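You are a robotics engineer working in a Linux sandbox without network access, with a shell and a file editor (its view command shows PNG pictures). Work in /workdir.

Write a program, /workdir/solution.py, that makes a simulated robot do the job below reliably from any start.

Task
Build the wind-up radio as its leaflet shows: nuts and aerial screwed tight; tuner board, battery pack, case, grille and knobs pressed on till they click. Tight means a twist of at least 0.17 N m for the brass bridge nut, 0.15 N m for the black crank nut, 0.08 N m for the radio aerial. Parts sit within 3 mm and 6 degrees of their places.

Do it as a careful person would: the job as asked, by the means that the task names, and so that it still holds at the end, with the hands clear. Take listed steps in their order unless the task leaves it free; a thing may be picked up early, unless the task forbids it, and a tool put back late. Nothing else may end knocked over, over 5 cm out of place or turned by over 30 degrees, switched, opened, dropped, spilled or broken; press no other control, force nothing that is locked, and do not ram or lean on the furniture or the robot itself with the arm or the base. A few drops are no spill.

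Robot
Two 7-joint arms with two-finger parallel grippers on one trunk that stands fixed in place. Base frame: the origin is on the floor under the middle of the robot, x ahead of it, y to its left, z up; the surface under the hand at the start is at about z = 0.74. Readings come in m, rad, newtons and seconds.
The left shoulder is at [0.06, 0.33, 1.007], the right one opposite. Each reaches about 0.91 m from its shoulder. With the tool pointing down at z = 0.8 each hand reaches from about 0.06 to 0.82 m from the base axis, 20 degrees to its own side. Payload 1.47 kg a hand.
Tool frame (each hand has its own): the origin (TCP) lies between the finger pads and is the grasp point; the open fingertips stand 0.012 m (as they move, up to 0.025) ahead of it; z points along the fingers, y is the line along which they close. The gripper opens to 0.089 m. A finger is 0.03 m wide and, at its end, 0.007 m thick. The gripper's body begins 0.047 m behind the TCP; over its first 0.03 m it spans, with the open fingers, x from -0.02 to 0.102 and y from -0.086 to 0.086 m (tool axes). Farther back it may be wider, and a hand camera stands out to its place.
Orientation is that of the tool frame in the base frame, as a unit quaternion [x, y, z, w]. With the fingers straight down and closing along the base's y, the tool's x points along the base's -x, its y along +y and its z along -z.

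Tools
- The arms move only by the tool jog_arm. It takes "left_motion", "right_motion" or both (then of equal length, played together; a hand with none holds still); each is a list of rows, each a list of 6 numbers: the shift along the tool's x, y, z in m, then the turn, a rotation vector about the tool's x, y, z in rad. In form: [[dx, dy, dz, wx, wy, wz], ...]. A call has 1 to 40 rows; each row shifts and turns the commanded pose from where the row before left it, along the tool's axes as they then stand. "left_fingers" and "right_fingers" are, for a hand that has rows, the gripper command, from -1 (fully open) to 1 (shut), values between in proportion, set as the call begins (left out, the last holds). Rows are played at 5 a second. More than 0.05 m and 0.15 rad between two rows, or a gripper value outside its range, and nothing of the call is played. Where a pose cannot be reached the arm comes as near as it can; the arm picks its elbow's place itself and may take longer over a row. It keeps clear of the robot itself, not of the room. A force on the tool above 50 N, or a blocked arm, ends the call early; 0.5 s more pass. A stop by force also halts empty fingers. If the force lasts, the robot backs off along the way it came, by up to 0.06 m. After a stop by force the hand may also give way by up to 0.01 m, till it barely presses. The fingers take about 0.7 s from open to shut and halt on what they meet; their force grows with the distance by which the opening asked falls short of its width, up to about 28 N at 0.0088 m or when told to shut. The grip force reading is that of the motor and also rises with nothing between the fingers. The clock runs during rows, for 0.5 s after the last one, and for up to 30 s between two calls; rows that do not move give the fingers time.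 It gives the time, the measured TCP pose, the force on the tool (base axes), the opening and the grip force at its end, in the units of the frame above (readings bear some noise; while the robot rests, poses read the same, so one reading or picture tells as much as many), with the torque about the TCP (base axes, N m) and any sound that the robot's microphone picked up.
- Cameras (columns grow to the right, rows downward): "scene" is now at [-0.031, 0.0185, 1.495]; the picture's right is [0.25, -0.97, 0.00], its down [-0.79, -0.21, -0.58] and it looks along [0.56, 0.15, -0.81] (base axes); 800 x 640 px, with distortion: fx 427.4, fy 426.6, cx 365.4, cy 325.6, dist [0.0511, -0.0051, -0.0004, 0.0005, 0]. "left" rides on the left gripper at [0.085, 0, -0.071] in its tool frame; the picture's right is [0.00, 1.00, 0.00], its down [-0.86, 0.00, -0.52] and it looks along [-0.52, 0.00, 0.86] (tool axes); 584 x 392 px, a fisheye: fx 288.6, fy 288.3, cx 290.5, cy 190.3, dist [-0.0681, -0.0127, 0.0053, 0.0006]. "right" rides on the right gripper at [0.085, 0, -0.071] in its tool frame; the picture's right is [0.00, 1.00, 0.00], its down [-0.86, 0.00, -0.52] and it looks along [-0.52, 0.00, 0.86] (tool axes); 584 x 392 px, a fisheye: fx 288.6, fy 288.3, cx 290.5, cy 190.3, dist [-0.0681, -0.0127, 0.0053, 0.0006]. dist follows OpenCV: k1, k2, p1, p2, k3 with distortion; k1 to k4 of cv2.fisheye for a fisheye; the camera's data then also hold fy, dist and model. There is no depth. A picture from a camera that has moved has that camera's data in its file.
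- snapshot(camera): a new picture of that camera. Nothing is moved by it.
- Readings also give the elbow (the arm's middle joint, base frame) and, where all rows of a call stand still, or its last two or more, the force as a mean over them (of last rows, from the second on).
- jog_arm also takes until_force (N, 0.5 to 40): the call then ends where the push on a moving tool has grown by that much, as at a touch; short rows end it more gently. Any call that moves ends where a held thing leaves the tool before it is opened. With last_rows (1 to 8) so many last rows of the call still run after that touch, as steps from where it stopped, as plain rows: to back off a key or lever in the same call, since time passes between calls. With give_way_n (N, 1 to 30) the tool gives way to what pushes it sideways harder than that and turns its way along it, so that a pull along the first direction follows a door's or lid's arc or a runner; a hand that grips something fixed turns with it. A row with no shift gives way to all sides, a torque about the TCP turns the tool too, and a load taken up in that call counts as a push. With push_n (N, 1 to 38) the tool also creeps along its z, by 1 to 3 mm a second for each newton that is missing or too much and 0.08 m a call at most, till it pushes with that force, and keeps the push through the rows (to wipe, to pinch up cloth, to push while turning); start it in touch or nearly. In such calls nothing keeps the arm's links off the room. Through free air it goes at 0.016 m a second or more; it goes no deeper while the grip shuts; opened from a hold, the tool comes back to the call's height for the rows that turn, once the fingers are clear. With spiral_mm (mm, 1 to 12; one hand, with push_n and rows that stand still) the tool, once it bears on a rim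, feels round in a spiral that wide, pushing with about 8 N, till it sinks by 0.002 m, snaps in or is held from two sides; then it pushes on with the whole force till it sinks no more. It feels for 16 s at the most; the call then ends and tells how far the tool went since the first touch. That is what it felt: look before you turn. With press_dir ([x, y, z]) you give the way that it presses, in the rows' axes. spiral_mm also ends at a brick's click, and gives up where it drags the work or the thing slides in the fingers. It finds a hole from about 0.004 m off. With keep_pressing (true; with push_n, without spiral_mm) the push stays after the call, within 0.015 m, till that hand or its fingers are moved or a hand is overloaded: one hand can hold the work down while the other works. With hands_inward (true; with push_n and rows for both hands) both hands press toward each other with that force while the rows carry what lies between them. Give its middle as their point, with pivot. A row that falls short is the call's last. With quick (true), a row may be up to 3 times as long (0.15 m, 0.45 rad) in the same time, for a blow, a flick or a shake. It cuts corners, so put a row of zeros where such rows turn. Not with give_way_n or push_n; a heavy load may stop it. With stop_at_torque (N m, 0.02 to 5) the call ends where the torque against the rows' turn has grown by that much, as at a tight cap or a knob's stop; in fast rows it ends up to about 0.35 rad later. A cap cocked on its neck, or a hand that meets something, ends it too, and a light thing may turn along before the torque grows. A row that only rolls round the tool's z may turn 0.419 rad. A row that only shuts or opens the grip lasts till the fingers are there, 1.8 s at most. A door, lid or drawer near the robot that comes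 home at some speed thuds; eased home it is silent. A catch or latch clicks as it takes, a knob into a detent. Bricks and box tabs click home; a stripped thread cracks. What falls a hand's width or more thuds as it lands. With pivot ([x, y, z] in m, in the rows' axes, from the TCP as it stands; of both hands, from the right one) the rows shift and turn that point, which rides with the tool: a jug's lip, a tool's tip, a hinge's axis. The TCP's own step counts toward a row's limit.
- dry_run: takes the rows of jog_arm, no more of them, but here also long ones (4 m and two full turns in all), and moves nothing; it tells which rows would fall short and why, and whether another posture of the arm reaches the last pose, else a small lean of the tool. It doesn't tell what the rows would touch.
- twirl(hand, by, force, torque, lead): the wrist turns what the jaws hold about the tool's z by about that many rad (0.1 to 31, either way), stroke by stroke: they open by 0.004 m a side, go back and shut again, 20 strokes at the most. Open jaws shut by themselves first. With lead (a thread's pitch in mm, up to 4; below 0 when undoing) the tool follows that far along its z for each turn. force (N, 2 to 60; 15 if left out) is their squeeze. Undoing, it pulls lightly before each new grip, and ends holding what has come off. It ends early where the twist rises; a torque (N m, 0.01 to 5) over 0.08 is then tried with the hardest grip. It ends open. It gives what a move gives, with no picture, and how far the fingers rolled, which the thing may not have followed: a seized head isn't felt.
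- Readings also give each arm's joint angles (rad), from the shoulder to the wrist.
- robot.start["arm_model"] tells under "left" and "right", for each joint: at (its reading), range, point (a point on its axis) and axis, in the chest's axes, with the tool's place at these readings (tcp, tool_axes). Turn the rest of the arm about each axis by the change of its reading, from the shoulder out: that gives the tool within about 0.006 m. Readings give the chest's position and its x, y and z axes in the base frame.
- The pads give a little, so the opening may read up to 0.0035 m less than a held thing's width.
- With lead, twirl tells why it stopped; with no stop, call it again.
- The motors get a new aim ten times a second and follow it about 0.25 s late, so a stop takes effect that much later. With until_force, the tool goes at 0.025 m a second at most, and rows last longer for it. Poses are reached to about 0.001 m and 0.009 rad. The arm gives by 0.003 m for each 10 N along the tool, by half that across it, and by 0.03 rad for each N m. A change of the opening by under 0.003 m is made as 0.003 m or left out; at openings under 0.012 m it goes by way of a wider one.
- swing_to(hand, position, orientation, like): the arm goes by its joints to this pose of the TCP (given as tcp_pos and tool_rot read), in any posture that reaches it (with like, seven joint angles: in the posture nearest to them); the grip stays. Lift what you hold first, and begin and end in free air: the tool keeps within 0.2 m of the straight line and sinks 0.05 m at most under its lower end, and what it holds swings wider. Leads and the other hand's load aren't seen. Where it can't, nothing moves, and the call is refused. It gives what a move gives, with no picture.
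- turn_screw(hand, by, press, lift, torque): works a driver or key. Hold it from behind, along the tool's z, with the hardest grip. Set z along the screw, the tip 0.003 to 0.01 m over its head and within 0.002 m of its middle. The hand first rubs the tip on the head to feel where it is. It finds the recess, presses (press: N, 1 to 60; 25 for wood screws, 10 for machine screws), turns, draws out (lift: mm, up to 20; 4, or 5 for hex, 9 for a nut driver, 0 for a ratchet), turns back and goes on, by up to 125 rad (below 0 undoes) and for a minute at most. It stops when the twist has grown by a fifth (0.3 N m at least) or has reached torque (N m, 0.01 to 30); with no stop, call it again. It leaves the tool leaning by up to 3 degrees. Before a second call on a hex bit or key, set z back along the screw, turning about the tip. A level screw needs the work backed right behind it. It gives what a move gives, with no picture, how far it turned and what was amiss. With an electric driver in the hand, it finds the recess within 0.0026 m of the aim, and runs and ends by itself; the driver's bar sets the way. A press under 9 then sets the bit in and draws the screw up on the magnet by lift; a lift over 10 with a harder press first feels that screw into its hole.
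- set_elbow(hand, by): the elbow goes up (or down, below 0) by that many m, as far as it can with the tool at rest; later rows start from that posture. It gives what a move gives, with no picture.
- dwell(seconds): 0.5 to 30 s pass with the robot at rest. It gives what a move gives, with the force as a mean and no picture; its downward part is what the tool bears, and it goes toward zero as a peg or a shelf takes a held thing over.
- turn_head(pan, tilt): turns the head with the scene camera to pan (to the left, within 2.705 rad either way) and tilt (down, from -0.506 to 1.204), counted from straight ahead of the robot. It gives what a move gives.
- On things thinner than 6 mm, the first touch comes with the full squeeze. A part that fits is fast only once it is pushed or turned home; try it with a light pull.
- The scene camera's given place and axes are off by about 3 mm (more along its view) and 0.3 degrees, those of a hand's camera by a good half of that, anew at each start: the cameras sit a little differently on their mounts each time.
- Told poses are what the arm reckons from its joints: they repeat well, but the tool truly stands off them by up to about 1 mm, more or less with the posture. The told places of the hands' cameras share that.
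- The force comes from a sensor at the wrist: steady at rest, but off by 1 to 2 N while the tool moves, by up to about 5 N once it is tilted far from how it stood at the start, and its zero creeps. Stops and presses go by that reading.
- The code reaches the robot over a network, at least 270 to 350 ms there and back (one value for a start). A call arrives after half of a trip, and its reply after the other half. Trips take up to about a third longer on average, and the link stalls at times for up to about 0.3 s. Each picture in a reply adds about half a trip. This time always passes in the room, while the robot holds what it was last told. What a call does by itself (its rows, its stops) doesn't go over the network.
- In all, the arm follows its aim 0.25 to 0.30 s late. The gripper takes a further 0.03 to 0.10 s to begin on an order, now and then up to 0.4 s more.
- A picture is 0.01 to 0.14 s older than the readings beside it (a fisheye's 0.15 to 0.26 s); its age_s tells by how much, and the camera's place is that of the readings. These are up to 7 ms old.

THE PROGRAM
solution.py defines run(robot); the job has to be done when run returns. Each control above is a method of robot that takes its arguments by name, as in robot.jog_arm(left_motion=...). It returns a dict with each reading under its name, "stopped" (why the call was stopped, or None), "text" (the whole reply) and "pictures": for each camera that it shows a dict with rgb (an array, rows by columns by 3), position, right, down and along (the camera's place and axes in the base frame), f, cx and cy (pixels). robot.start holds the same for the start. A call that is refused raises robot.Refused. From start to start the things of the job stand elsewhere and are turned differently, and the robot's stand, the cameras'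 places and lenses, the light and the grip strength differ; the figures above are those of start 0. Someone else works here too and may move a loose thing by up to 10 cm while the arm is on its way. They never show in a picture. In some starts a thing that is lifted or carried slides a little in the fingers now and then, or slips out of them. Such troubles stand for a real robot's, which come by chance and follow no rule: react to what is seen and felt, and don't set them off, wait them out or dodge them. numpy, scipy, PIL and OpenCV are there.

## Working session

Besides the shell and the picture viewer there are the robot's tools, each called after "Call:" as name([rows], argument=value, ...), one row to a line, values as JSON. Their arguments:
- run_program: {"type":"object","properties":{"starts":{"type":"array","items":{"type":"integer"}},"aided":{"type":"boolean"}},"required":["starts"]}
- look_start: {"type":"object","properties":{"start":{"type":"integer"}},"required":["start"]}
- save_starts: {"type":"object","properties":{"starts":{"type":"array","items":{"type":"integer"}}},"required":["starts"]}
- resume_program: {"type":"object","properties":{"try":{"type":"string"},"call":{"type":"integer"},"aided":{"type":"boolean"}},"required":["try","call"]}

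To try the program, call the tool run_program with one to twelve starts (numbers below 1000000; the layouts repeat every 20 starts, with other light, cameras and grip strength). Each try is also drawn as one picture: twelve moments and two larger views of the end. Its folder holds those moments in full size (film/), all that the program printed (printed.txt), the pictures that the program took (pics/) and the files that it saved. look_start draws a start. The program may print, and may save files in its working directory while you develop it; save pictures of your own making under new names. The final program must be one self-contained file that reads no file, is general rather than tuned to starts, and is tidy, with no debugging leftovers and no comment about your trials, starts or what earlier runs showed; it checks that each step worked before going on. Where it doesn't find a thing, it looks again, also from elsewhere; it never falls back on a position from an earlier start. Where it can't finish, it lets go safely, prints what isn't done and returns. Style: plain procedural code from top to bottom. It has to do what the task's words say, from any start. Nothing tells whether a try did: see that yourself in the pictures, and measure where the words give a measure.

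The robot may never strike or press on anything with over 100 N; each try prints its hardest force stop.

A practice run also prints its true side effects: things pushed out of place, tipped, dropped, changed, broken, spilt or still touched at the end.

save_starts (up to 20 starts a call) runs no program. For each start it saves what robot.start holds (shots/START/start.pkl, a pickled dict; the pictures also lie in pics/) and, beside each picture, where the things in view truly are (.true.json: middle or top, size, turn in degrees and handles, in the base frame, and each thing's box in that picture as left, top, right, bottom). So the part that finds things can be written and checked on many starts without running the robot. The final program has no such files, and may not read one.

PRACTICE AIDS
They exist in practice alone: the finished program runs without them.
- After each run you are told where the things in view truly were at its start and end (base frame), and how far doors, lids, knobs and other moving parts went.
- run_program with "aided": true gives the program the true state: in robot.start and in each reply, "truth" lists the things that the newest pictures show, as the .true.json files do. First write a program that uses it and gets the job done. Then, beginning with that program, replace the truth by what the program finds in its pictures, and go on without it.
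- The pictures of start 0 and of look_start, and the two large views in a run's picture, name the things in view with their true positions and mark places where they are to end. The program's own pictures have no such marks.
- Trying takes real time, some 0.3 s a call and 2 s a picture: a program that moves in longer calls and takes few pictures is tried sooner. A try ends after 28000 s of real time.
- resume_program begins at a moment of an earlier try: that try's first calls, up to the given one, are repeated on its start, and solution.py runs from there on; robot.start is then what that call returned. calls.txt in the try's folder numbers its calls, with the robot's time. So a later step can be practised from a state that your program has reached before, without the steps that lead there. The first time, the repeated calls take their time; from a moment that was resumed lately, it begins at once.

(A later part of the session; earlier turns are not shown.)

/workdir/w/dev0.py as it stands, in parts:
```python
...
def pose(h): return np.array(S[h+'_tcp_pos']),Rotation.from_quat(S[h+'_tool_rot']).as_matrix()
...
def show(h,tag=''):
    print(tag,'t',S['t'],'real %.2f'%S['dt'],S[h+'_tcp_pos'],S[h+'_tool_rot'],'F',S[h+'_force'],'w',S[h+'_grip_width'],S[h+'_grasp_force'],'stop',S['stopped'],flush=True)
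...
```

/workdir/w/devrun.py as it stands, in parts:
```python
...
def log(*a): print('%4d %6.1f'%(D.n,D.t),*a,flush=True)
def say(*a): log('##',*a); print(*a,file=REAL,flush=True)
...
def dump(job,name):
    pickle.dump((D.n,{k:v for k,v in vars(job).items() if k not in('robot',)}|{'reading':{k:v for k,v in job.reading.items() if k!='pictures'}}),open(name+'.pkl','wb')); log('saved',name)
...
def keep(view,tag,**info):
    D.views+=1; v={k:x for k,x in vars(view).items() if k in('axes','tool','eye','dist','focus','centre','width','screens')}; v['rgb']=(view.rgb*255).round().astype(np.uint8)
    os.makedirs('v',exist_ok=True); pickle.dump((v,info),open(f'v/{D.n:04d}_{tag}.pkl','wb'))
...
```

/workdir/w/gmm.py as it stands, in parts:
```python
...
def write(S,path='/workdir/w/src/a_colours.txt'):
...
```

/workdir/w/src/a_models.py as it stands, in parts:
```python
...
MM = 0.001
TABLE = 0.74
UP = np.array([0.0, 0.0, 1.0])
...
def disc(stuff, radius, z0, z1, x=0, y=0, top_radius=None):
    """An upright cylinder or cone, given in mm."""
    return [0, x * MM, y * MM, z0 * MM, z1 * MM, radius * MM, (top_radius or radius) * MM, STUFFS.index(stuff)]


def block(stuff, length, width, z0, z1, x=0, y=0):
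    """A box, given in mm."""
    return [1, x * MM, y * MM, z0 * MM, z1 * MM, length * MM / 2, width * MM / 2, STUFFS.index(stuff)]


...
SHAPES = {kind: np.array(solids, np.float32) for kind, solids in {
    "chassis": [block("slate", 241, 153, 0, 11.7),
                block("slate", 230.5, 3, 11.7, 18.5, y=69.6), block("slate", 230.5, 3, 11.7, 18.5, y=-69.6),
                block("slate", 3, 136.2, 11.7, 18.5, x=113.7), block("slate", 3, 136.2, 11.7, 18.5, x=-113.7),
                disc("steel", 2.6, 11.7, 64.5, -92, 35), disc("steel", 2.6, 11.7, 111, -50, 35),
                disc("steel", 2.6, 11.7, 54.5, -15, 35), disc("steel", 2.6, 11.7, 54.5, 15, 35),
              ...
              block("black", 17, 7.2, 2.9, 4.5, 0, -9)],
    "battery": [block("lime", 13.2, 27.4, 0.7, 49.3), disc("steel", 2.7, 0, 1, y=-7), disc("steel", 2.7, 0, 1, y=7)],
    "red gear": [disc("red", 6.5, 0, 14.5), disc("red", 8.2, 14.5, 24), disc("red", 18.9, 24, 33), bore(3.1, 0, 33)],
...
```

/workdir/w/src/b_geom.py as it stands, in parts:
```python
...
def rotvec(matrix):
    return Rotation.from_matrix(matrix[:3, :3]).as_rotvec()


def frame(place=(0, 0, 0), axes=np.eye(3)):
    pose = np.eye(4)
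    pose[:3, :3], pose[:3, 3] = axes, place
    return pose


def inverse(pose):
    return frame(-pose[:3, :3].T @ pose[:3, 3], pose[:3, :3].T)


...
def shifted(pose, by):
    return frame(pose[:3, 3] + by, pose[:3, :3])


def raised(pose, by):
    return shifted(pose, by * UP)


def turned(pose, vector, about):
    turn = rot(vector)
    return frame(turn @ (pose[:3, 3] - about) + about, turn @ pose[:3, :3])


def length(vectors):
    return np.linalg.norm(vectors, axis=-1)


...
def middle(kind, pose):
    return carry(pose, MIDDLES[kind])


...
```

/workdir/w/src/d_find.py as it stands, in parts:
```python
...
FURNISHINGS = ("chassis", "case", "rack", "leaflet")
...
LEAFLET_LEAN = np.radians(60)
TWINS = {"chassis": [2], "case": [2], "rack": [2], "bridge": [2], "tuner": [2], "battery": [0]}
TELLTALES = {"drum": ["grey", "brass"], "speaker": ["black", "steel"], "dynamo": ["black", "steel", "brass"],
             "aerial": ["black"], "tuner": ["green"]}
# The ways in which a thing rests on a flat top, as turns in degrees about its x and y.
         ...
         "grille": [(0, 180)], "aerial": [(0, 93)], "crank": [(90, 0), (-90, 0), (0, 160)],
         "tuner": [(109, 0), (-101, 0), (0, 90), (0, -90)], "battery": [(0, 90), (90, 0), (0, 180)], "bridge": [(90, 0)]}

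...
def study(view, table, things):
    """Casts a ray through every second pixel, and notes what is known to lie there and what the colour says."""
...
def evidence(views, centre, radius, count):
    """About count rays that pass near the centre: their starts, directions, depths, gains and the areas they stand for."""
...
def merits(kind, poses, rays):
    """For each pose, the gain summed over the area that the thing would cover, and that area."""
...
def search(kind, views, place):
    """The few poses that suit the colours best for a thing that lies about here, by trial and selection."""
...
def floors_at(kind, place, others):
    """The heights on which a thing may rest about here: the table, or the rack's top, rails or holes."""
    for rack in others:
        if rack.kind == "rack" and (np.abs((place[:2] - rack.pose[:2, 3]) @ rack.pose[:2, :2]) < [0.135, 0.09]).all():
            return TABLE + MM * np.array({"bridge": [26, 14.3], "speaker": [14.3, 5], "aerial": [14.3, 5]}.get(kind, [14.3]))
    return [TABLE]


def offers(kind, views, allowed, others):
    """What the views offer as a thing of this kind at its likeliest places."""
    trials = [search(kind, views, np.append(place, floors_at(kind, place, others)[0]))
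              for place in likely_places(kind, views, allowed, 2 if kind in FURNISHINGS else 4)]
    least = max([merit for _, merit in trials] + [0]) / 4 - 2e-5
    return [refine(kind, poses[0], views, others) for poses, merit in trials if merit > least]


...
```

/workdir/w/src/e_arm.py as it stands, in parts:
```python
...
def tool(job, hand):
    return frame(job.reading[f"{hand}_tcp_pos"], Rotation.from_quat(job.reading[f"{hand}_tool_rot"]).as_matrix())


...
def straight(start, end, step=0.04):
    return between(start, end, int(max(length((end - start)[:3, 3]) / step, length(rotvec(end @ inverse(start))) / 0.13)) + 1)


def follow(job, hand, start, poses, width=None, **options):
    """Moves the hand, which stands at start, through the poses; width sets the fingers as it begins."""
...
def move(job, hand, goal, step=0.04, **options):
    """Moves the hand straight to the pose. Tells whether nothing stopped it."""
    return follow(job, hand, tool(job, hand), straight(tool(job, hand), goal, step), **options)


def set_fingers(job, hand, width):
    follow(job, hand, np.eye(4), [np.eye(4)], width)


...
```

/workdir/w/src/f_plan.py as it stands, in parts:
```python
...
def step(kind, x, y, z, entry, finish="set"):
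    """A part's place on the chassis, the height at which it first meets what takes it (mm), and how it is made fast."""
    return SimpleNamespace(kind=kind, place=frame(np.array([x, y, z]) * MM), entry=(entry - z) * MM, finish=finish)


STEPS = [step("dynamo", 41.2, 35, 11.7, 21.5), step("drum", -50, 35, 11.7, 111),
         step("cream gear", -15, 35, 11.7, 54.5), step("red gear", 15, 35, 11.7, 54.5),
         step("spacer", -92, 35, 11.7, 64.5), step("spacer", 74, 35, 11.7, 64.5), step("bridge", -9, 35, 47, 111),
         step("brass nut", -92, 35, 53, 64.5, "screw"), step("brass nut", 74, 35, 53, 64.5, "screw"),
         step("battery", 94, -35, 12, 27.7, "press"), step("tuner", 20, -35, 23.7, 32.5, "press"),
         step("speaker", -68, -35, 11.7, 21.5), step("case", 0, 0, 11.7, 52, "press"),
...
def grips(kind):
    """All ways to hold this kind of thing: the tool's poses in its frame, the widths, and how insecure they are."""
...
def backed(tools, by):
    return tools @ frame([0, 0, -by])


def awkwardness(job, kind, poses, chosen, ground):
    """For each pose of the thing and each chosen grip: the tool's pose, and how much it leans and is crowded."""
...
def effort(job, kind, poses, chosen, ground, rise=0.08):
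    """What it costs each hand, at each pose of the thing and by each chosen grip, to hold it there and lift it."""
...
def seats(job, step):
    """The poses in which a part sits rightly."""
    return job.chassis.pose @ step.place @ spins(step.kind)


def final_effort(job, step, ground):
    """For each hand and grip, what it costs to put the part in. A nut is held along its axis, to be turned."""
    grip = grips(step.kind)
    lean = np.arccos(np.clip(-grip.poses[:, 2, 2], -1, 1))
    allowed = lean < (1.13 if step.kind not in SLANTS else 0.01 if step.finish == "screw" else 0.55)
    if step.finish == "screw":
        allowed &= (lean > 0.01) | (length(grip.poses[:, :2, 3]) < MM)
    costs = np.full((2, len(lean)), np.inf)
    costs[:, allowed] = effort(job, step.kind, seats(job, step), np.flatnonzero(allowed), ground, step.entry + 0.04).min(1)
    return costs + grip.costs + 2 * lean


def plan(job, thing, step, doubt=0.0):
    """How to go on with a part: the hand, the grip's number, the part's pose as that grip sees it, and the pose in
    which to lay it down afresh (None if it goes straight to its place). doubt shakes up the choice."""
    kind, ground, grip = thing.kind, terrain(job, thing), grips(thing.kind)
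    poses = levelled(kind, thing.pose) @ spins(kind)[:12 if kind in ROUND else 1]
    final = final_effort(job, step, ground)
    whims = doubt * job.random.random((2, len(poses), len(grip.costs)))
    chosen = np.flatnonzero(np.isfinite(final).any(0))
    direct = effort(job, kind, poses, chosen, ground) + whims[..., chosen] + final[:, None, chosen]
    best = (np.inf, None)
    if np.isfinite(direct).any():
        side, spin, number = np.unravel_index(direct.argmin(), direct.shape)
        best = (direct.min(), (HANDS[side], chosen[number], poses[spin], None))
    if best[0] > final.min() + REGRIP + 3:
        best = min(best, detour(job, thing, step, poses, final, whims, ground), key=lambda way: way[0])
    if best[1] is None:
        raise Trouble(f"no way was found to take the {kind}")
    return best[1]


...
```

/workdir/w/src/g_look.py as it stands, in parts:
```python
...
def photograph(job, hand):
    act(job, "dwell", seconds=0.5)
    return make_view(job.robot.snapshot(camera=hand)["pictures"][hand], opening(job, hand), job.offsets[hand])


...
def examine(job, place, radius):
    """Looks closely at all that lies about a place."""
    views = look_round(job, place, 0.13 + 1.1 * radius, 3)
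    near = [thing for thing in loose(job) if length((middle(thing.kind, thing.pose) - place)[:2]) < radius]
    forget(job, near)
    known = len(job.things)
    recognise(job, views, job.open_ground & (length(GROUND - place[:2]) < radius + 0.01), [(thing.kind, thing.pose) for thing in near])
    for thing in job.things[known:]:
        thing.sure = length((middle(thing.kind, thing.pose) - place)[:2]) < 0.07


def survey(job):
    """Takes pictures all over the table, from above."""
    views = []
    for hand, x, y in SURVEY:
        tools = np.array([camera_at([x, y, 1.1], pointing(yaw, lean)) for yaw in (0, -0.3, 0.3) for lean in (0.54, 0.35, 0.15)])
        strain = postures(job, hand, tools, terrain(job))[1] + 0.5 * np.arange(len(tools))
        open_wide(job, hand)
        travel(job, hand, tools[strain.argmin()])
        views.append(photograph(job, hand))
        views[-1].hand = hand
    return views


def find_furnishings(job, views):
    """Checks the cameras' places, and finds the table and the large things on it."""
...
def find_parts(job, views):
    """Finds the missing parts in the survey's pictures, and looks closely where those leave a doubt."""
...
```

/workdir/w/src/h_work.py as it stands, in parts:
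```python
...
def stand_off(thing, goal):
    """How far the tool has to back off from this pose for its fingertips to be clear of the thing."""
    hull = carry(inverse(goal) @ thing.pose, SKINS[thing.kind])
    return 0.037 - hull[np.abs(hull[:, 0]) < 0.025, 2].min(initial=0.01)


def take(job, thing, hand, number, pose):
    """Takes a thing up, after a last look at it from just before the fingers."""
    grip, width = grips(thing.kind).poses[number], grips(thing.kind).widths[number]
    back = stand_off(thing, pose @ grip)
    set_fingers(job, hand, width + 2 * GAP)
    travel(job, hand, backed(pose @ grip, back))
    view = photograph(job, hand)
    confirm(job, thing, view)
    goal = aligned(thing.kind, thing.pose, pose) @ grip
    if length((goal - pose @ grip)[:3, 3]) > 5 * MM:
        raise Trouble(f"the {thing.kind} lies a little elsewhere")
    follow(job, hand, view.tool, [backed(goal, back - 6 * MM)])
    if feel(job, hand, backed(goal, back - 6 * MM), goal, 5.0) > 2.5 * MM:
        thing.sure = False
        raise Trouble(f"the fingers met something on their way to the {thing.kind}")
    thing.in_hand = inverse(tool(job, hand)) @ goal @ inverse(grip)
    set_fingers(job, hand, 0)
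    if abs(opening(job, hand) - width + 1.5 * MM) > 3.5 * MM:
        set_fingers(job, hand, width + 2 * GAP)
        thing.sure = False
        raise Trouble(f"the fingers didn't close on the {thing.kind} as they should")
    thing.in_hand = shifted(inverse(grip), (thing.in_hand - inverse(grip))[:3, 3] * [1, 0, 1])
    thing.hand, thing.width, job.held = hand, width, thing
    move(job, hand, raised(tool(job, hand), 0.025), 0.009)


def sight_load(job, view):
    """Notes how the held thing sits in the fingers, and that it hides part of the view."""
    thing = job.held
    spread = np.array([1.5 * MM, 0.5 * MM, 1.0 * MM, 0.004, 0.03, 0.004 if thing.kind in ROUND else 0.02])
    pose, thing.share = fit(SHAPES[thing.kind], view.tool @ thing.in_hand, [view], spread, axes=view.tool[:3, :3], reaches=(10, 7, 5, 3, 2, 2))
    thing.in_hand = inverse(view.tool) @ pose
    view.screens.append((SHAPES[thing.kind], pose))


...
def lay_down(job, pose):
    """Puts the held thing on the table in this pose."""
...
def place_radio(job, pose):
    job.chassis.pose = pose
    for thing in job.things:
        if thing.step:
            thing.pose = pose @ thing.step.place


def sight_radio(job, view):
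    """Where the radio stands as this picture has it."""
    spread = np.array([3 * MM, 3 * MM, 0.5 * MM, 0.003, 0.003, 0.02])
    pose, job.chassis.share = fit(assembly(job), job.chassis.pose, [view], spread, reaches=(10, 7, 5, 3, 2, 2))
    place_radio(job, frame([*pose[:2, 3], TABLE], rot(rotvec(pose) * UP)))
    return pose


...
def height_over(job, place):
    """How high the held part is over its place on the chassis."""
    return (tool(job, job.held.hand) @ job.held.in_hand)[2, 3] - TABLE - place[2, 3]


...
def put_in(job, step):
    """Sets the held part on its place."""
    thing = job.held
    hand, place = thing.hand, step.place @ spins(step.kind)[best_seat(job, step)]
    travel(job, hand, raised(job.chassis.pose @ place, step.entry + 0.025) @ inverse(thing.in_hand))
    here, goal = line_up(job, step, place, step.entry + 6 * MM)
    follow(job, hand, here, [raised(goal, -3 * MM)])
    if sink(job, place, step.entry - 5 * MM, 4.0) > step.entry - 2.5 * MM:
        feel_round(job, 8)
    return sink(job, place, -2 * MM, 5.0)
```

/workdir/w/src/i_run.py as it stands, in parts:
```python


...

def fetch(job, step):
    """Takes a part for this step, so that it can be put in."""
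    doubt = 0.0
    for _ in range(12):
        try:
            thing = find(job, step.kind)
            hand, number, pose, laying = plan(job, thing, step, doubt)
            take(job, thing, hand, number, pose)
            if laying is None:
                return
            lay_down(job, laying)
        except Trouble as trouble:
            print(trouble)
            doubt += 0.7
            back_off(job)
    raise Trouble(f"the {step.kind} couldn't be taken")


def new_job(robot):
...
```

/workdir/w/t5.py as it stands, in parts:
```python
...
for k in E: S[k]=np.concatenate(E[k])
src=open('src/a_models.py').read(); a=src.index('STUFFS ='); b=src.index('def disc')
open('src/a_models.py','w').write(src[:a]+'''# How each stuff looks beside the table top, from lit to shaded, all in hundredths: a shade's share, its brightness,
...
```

View /workdir/w/a.png

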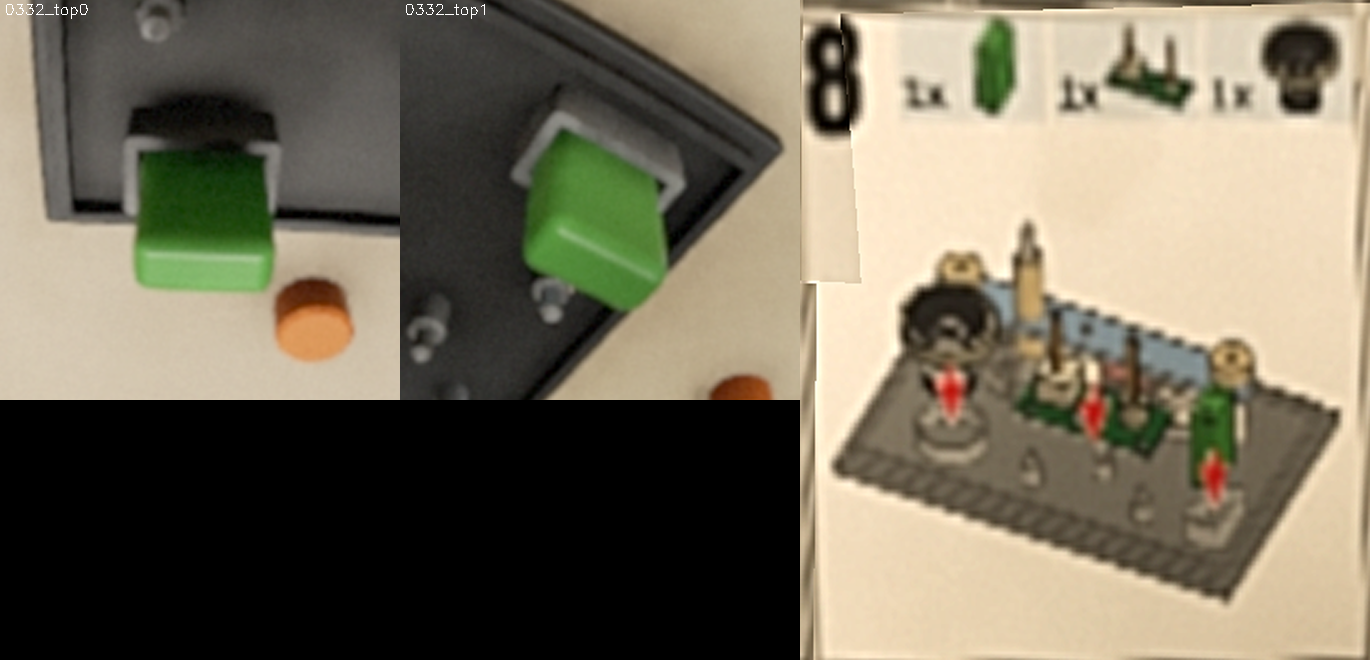

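```bash
cd /workdir/w
python3 - <<'EOF'
s=open('src/a_models.py').read()
s=s.replace('''[block("lime", 13.2, 27.4, 0.7, 49.3), disc("steel", 2.7, 0, 1, y=-7), disc("steel", 2.7, 0, 1, y=7)]''','''[block("lime", 13.6, 27.6, 0.3, 49.5), disc("steel", 2.7, 49, 49.8, y=-7), disc("steel", 2.7, 49, 49.8, y=7)]''')
open('src/a_models.py','w').write(s)
s=open('src/d_find.py').read()
s=s.replace(''', "tuner": [2], "battery": [0]}''',''', "tuner": [2]}''')
s=s.replace('''"tuner": ["green"]}''','''"tuner": ["green", "brass"]}''')
s=s.replace('''"tuner": [(109, 0), (-101, 0), (0, 90), (0, -90)]''','''"tuner": [(109, 0), (-101, 0), (90, 0), (0, 90), (0, -90)]''')
s=s.replace('''    """The heights on which a thing may rest about here: the table, or the rack's top, rails or holes."""''','''    """The heights on which a thing may rest about here: the table, or the rack's top, rails or holes.

    The tuner may also lie on its side with its board hanging over the table's edge."""''')
s=s.replace('''    return [TABLE]

''','''    return [TABLE, TABLE - 12.3 * MM] if kind == "tuner" else [TABLE]

''')
s=s.replace('''    trials = [search(kind, views, np.append(place, floors_at(kind, place, others)[0]))
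              for place in likely_places(kind, views, allowed, 2 if kind in FURNISHINGS else 4)]''','''    trials = [search(kind, views, np.append(place, floor)) for place in likely_places(kind, views, allowed, 2 if kind in FURNISHINGS else 4)
              for floor in floors_at(kind, place, others)]''')
open('src/d_find.py','w').write(s)
s=open('src/g_look.py').read()
s=s.replace('''        thing.sure = length((middle(thing.kind, thing.pose) - place)[:2]) < 0.07
''','''        thing.sure = length((middle(thing.kind, thing.pose) - place)[:2]) < 0.07
        if thing.kind == "battery":
            thing.sure &= find_contacts(job, thing, views)


def find_contacts(job, battery, views):
    """Turns the battery's pose end for end if the contacts are at its other end. Tells whether the views are clear."""
    centre = middle("battery", battery.pose)
    for view in views:
        study(view, job.table, [thing for thing in job.things if thing is not battery])
    poses = np.array([battery.pose, turned(battery.pose, np.pi * battery.pose[:3, 0], centre)])
    gain = merits("battery", poses, evidence(views, centre, RADII["battery"], 20000))[0]
    battery.pose = poses[gain.argmax()]
    print('contacts', gain * 1e6)
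    return np.ptp(gain) > 6e-6
''')
open('src/g_look.py','w').write(s)
s=open('src/h_work.py').read()
s=s.replace('''    thing.in_hand = shifted(inverse(grip), (thing.in_hand - inverse(grip))[:3, 3] * [1, 0, 1])
''','''    error = thing.in_hand @ grip
    thing.in_hand = thing.gripped = frame(error[:3, 3] * [1, 0, 1], rot(rotvec(error) * [0, 1, 0])) @ inverse(grip)
''')
s=s.replace('''    spread = np.array([1.5 * MM, 0.5 * MM, 1.0 * MM, 0.004, 0.03, 0.004 if thing.kind in ROUND else 0.02])
    pose, thing.share = fit(SHAPES[thing.kind], view.tool @ thing.in_hand,''','''    spread = np.array([1.0 * MM, 0.5 * MM, 0.5 * MM, 0.003, 0.012, 0.003 if thing.kind in ROUND else 0.01])
    pose, thing.share = fit(SHAPES[thing.kind], view.tool @ thing.gripped,''')
s=s.replace('''    follow(job, hand, here, [raised(goal, -3 * MM)])
    if sink''','''    follow(job, hand, here, straight(here, raised(goal, -3 * MM), 0.012))
    if sink''')
open('src/h_work.py','w').write(s)
s=open('src/f_plan.py').read()
s=s.replace('''def plan(job, thing, step, doubt=0.0):''','''def plan(job, thing, step, failures):''').replace('''doubt shakes up the choice."""''','''It shuns what is like the failures, each a
    hand and a pose of its tool."""''')
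s=s.replace('''    whims = doubt * job.random.random((2, len(poses), len(grip.costs)))
''','''    whims = np.zeros((2, len(poses), len(grip.costs)))
    for hand, failed in failures:
        likeness = np.einsum("pij,gjk,ik->pg", poses[:, :3, :3], grip.poses[:, :3, :3], failed[:3, :3])
        whims[HANDS.index(hand)] += 0.5 + 2.5 * np.exp(3 * (likeness - 3)) + 0.5 * job.random.random(likeness.shape)
''')
s=s.replace('''    costs[:, allowed] = effort(job, step.kind, seats(job, step), np.flatnonzero(allowed), ground, step.entry + 0.04).min(1)
''','''    costs[:, allowed] = effort(job, step.kind, seats(job, step), np.flatnonzero(allowed), ground, step.entry + 0.04).min(1)
    if step.finish == "screw":
        along = np.flatnonzero(allowed & (lean < 0.01))
        costs[:, along] += awkwardness(job, step.kind, frame([0, 0, -2 * MM]) @ seats(job, step), along, ground)[1].reshape(-1, len(along)).max(0).clip(0, 4)
''')
open('src/f_plan.py','w').write(s)
s=open('src/i_run.py').read()
s=s.replace("doubt = 0.0","failures = []").replace("step, doubt)","step, failures)").replace("            doubt += 0.7\n","")
s=s.replace("""            take(job, thing, hand, number, pose)
""","""            failures.append((hand, pose @ grips(step.kind).poses[number]))
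            take(job, thing, hand, number, pose)
""").replace("""            lay_down(job, laying)
""","""            lay_down(job, laying)
            failures.pop()
""")
open('src/i_run.py','w').write(s)
EOF
cat > exp.py <<'EOF'
def pic(job,hand,tag):
    v=photograph(job,hand); keep(v,tag); return v
def done(job,t,st): t.step=st; place_radio(job,job.chassis.pose)
def experiment(robot):
    job=new_job(robot)
    views=survey(job); find_furnishings(job,views); log(job.offsets,job.wall,*map(brief,job.things)); find_parts(job,views); del views
    for i in (1,9,10,11,12,13,14,15,16,17,18):
      st=STEPS[i]
      try:
        dump(job,f's{i}'); fetch(job,st); t=job.held; hand=t.hand; dump(job,f'h{i}')
        h=put_in(job,st); say(st.kind,'height %.1f'%(h*1e3))
        if st.finish=='press':
            for f in (10,16,22,30):
                act(job,'jog_arm',**{hand+'_motion':[[0]*6]*5},push_n=f,press_dir=(-tool(job,hand)[2,:3]).tolist()); log('h',height_over(job,st.place)*1e3)
            move(job,hand,raised(tool(job,hand),.008))
        if st.finish=='screw':
            if tool(job,hand)[2,2]<-.99:
                job.held=None
                for k in range(3):
                    act(job,'twirl',hand=hand,by=25,lead=1.0,torque=.11 if i==17 else .2)
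                    if job.reading['stopped']: break
                job.held=t; log('h',height_over(job,st.place)*1e3); t.hand=hand; act.__globals__['x']=0
        pic(job,hand,f'end{i}'); job.held=None; here=tool(job,hand); set_fingers(job,hand,t.width+2*GAP); t.pose=here@t.in_hand; move(job,hand,backed(here,stand_off(t,here)),.015)
        done(job,t,st); sight_radio(job,photograph(job,hand))
      except Trouble as e:
        say(st.kind,'TROUBLE',e)
        if job.held: return
    dump(job,'end')
EOF
sed -i "s/job.held=t; log('h',height_over(job,st.place)\*1e3); t.hand=hand; act.__globals__\['x'\]=0/job.held=t; log('h',height_over(job,st.place)*1e3); job.held=None/" exp.py
```

```text
(no output)
```

Call:
run_program(starts=[1,4,6,12])

```text
start 1: the program ran to its end; ended at 1053 s after 395 calls; force stops 0; side effects: none; picture: runs/011_start1/film.png
truly, at the start (base frame, m): radio chassis middle [0.52, 0.05, 0.796], turned -90.0 degrees; spring drum middle [0.684, -0.384, 0.78], turned -126.0 degrees; cream gear middle [0.65, 0.015, 0.757], turned -48.0 degrees; red gear middle [0.658, -0.204, 0.753], turned -84.0 degrees; small dynamo middle [0.67, -0.089, 0.756], turned -49.0 degrees; white spacer middle [0.569, -0.183, 0.771], turned -22.0 degrees; white spacer middle [0.493, -0.387, 0.771], turned 156.0 degrees; blue gear bridge middle [0.481, -0.267, 0.769], turned -86.0 degrees; small loudspeaker middle [0.358, -0.326, 0.764], turned 5.0 degrees; yellow crank middle [0.386, -0.001, 0.755], turned -100.0 degrees; brass bridge nut middle [0.338, -0.242, 0.747], turned 74.0 degrees; brass bridge nut middle [0.454, -0.111, 0.747], turned 24.0 degrees; tuner board middle [0.38, 0.174, 0.749], turned -116.0 degrees; green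 battery pack middle [0.301, 0.175, 0.747], turned 83.0 degrees; teal radio case middle [0.465, 0.309, 0.779], turned 1.0 degrees; speaker grille middle [0.407, 0.462, 0.747], turned 133.0 degrees
truly, at the end (base frame, m): radio chassis middle [0.519, 0.046, 0.796], turned -89.0 degrees; spring drum middle [0.554, 0.097, 0.792], turned -134.0 degrees; cream gear middle [0.65, 0.015, 0.757], turned -48.0 degrees; red gear middle [0.658, -0.204, 0.753], turned -84.0 degrees; small dynamo middle [0.67, -0.089, 0.756], turned -49.0 degrees; white spacer middle [0.569, -0.183, 0.771], turned -22.0 degrees; white spacer middle [0.493, -0.387, 0.771], turned 156.0 degrees; blue gear bridge middle [0.481, -0.267, 0.769], turned -86.0 degrees; yellow crank middle [0.554, 0.075, 0.847], turned -90.0 degrees; brass bridge nut middle [0.338, -0.242, 0.747], turned 74.0 degrees; brass bridge nut middle [0.454, -0.111, 0.747], turned 24.0 degrees; tuner board middle [0.38, 0.174, 0.749], turned -116.0 degrees; teal radio case middle [0.519, 0.046, 0.791], turned -89.0 degrees; speaker grille middle [0.483, 0.114, 0.823], turned 147.0 degrees; black crank nut middle [0.554, 0.097, 0.849], turned 160.0 degrees; radio aerial middle [0.566, -0.051, 0.869], turned -68.0 degrees
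drum height 3.7
battery height 6.1
tuner TROUBLE the tuner couldn't be taken
speaker height -0.4
case height 2.7
knob height -0.8
knob height -1.4
grille height 1.9
crank height 0.6
aerial height 5.4
black nut height 6.2

start 4: the program ran to its end; ended at 1056 s after 422 calls; force stops 0; side effects: none; picture: runs/011_start4/film.png
truly, at the start (base frame, m): radio chassis middle [0.629, 0.166, 0.796], turned 178.0 degrees; spring drum middle [0.473, -0.105, 0.78], turned 129.0 degrees; cream gear middle [0.46, -0.324, 0.757], turned 108.0 degrees; red gear middle [0.645, -0.021, 0.757], turned 109.0 degrees; small dynamo middle [0.457, -0.017, 0.756], turned 5.0 degrees; white spacer middle [0.673, -0.073, 0.747], turned 168.0 degrees; white spacer middle [0.717, -0.081, 0.757], turned -80.0 degrees; blue gear bridge middle [0.566, -0.198, 0.769], turned -90.0 degrees; small loudspeaker middle [0.568, -0.016, 0.764], turned -69.0 degrees; yellow crank middle [0.463, 0.053, 0.755], turned 90.0 degrees; brass bridge nut middle [0.762, 0.039, 0.747], turned -14.0 degrees; brass bridge nut middle [0.451, -0.231, 0.747], turned -162.0 degrees; tuner board middle [0.352, 0.14, 0.745], turned 85.0 degrees; green battery pack middle [0.382, -0.094, 0.747], turned -162.0 degrees; teal radio case middle [0.617, 0.454, 0.779], turned -179.0 degrees; speaker grille middle [0.39, 0.329, 0.747], turned 104.0 degrees
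truly, at the end (base frame, m): radio chassis middle [0.628, 0.167, 0.796], turned 177.0 degrees; spring drum middle [0.677, 0.129, 0.792], turned 120.0 degrees; cream gear middle [0.46, -0.324, 0.757], turned 108.0 degrees; red gear middle [0.645, -0.021, 0.757], turned 109.0 degrees; small dynamo middle [0.457, -0.017, 0.756], turned 5.0 degrees; white spacer middle [0.673, -0.073, 0.747], turned 168.0 degrees; white spacer middle [0.717, -0.081, 0.757], turned -80.0 degrees; blue gear bridge middle [0.566, -0.198, 0.769], turned -90.0 degrees; yellow crank middle [0.654, 0.13, 0.847], turned 176.0 degrees; brass bridge nut middle [0.762, 0.039, 0.747], turned -14.0 degrees; brass bridge nut middle [0.451, -0.231, 0.747], turned -162.0 degrees; teal radio case middle [0.628, 0.167, 0.791], turned 177.0 degrees; speaker grille middle [0.698, 0.198, 0.822], turned 107.0 degrees; black crank nut middle [0.676, 0.129, 0.849], turned -18.0 degrees; radio aerial middle [0.528, 0.127, 0.869], turned -36.0 degrees; orange radio knob middle [0.633, 0.198, 0.824], turned 94.0 degrees
drum height 0.2
battery height 10.5
tuner height 2.0
speaker height 0.7
case height 2.6
knob height 1.3
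knob height 1.3
grille height 1.6
crank height 0.8
aerial height 4.8
black nut height 5.5

start 6: the program ran to its end; ended at 841 s after 373 calls; force stops 0; side effects: none; picture: runs/011_start6/film.png
truly, at the start (base frame, m): radio chassis middle [0.513, 0.057, 0.796], turned 38.0 degrees; spring drum middle [0.581, -0.211, 0.794], turned 76.0 degrees; cream gear middle [0.332, -0.264, 0.757], turned -4.0 degrees; red gear middle [0.39, -0.139, 0.755], turned -86.0 degrees; small dynamo middle [0.387, -0.298, 0.756], turned -139.0 degrees; white spacer middle [0.32, -0.186, 0.757], turned -54.0 degrees; white spacer middle [0.269, -0.078, 0.757], turned -144.0 degrees; blue gear bridge middle [0.442, -0.226, 0.769], turned -90.0 degrees; small loudspeaker middle [0.58, -0.46, 0.764], turned 110.0 degrees; yellow crank middle [0.303, 0.25, 0.755], turned 11.0 degrees; brass bridge nut middle [0.365, -0.153, 0.747], turned -93.0 degrees; brass bridge nut middle [0.339, -0.088, 0.747], turned -22.0 degrees; tuner board middle [0.313, 0.099, 0.771], turned -95.0 degrees; green battery pack middle [0.306, -0.024, 0.747], turned 80.0 degrees; teal radio case middle [0.544, 0.324, 0.779], turned 3.0 degrees; speaker grille middle [0.323, 0.476, 0.747], turned 71.0 degrees
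truly, at the end (base frame, m): radio chassis middle [0.513, 0.056, 0.796], turned 38.0 degrees; spring drum middle [0.452, 0.053, 0.792], turned 84.0 degrees; cream gear middle [0.332, -0.264, 0.757], turned -4.0 degrees; red gear middle [0.39, -0.139, 0.755], turned -86.0 degrees; small dynamo middle [0.387, -0.298, 0.756], turned -139.0 degrees; white spacer middle [0.32, -0.186, 0.757], turned -54.0 degrees; white spacer middle [0.269, -0.078, 0.757], turned -144.0 degrees; blue gear bridge middle [0.442, -0.226, 0.769], turned -90.0 degrees; yellow crank middle [0.469, 0.067, 0.847], turned 37.0 degrees; brass bridge nut middle [0.365, -0.153, 0.747], turned -93.0 degrees; brass bridge nut middle [0.339, -0.088, 0.747], turned -22.0 degrees; teal radio case middle [0.513, 0.056, 0.791], turned 38.0 degrees; speaker grille middle [0.481, -0.013, 0.823], turned 111.0 degrees; black crank nut middle [0.452, 0.053, 0.849], turned 44.0 degrees; radio aerial middle [0.562, 0.152, 0.873], turned -65.0 degrees; orange radio knob middle [0.566, 0.059, 0.824], turned 135.0 degrees
drum height 1.5
battery height 1.9
tuner height 1.7
speaker height 0.9
case height 1.7
knob height 1.5
knob height 1.2
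grille height 0.7
crank height 0.5
aerial height 5.3
black nut height 6.3

start 12: the program ran to its end; ended at 209 s after 94 calls; force stops 0; side effects: wr pack is still touched; picture: runs/011_start12/film.png
truly, at the start (base frame, m): radio chassis middle [0.623, 0.204, 0.796], turned 55.0 degrees; spring drum middle [0.514, -0.313, 0.787], turned 126.0 degrees; cream gear middle [0.362, -0.168, 0.757], turned 114.0 degrees; red gear middle [0.766, -0.251, 0.757], turned -170.0 degrees; small dynamo middle [0.386, -0.098, 0.756], turned 12.0 degrees; white spacer middle [0.447, -0.069, 0.757], turned 144.0 degrees; white spacer middle [0.718, -0.197, 0.757], turned -73.0 degrees; blue gear bridge middle [0.542, -0.126, 0.769], turned -90.0 degrees; small loudspeaker middle [0.655, -0.339, 0.764], turned 86.0 degrees; yellow crank middle [0.446, 0.128, 0.755], turned -123.0 degrees; brass bridge nut middle [0.725, 0.028, 0.747], turned 125.0 degrees; brass bridge nut middle [0.486, -0.222, 0.747], turned -9.0 degrees; tuner board middle [0.431, 0.265, 0.749], turned 110.0 degrees; green battery pack middle [0.406, 0.022, 0.747], turned 24.0 degrees; teal radio case middle [0.718, 0.556, 0.779], turned 50.0 degrees; speaker grille middle [0.412, 0.47, 0.747], turned -139.0 degrees
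truly, at the end (base frame, m): radio chassis middle [0.623, 0.204, 0.796], turned 55.0 degrees; spring drum middle [0.565, 0.183, 0.792], turned -64.0 degrees; cream gear middle [0.362, -0.168, 0.757], turned 114.0 degrees; red gear middle [0.766, -0.251, 0.757], turned -170.0 degrees; small dynamo middle [0.386, -0.098, 0.756], turned 12.0 degrees; white spacer middle [0.419, -0.03, 0.747], turned 138.0 degrees; white spacer middle [0.718, -0.197, 0.757], turned -73.0 degrees; blue gear bridge middle [0.542, -0.126, 0.769], turned -90.0 degrees; small loudspeaker middle [0.655, -0.339, 0.764], turned 86.0 degrees; yellow crank middle [0.446, 0.128, 0.755], turned -123.0 degrees; brass bridge nut middle [0.725, 0.028, 0.747], turned 125.0 degrees; brass bridge nut middle [0.486, -0.222, 0.747], turned -9.0 degrees; tuner board middle [0.431, 0.265, 0.749], turned 110.0 degrees; green battery pack middle [0.407, 0.022, 0.802], turned -43.0 degrees; teal radio case middle [0.718, 0.556, 0.779], turned 50.0 degrees; speaker grille middle [0.412, 0.47, 0.747], turned -139.0 degrees
drum height 1.2
battery TROUBLE the hand found no way
```

```bash
cd /workdir; ls; ls w w/src; wc -l w/src/*.py
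```

```text
pics
runs
shots
solution.py
start0
w
w:
__pycache__
a.png
all6.sh
b.png
ba.py
ba1.pkl
cam.pkl
col.pkl
dev0.py
devrun.py
exp.py
geo.py
gmm.py
hooks.py
kin.py
lab0.pkl
lab1.pkl
lab10.pkl
lab12.pkl
lab13.pkl
lab15.pkl
lab16.pkl
lab18.pkl
lab2.pkl
lab4.pkl
lab6.pkl
lab8.pkl
label.py
leaf.png
leaf.py
lib.py
m1.py
show.py
src
t1.py
t10.py
t11.py
t12.py
t13.py
t14.py
t15.py
t16.py
t17.py
t18.py
t19.py
t2.py
t3.py
t4.py
t5.py
t6.py
t7.py
t8.py
t9.py
train.py

w/src:
a_models.py
b_geom.py
c_fit.py
d_find.py
e_arm.py
f_plan.py
g_look.py
h_work.py
i_run.py
  122 w/src/a_models.py
  164 w/src/b_geom.py
  115 w/src/c_fit.py
  330 w/src/d_find.py
  270 w/src/e_arm.py
  216 w/src/f_plan.py
  169 w/src/g_look.py
  182 w/src/h_work.py
   32 w/src/i_run.py
 1600 total
```

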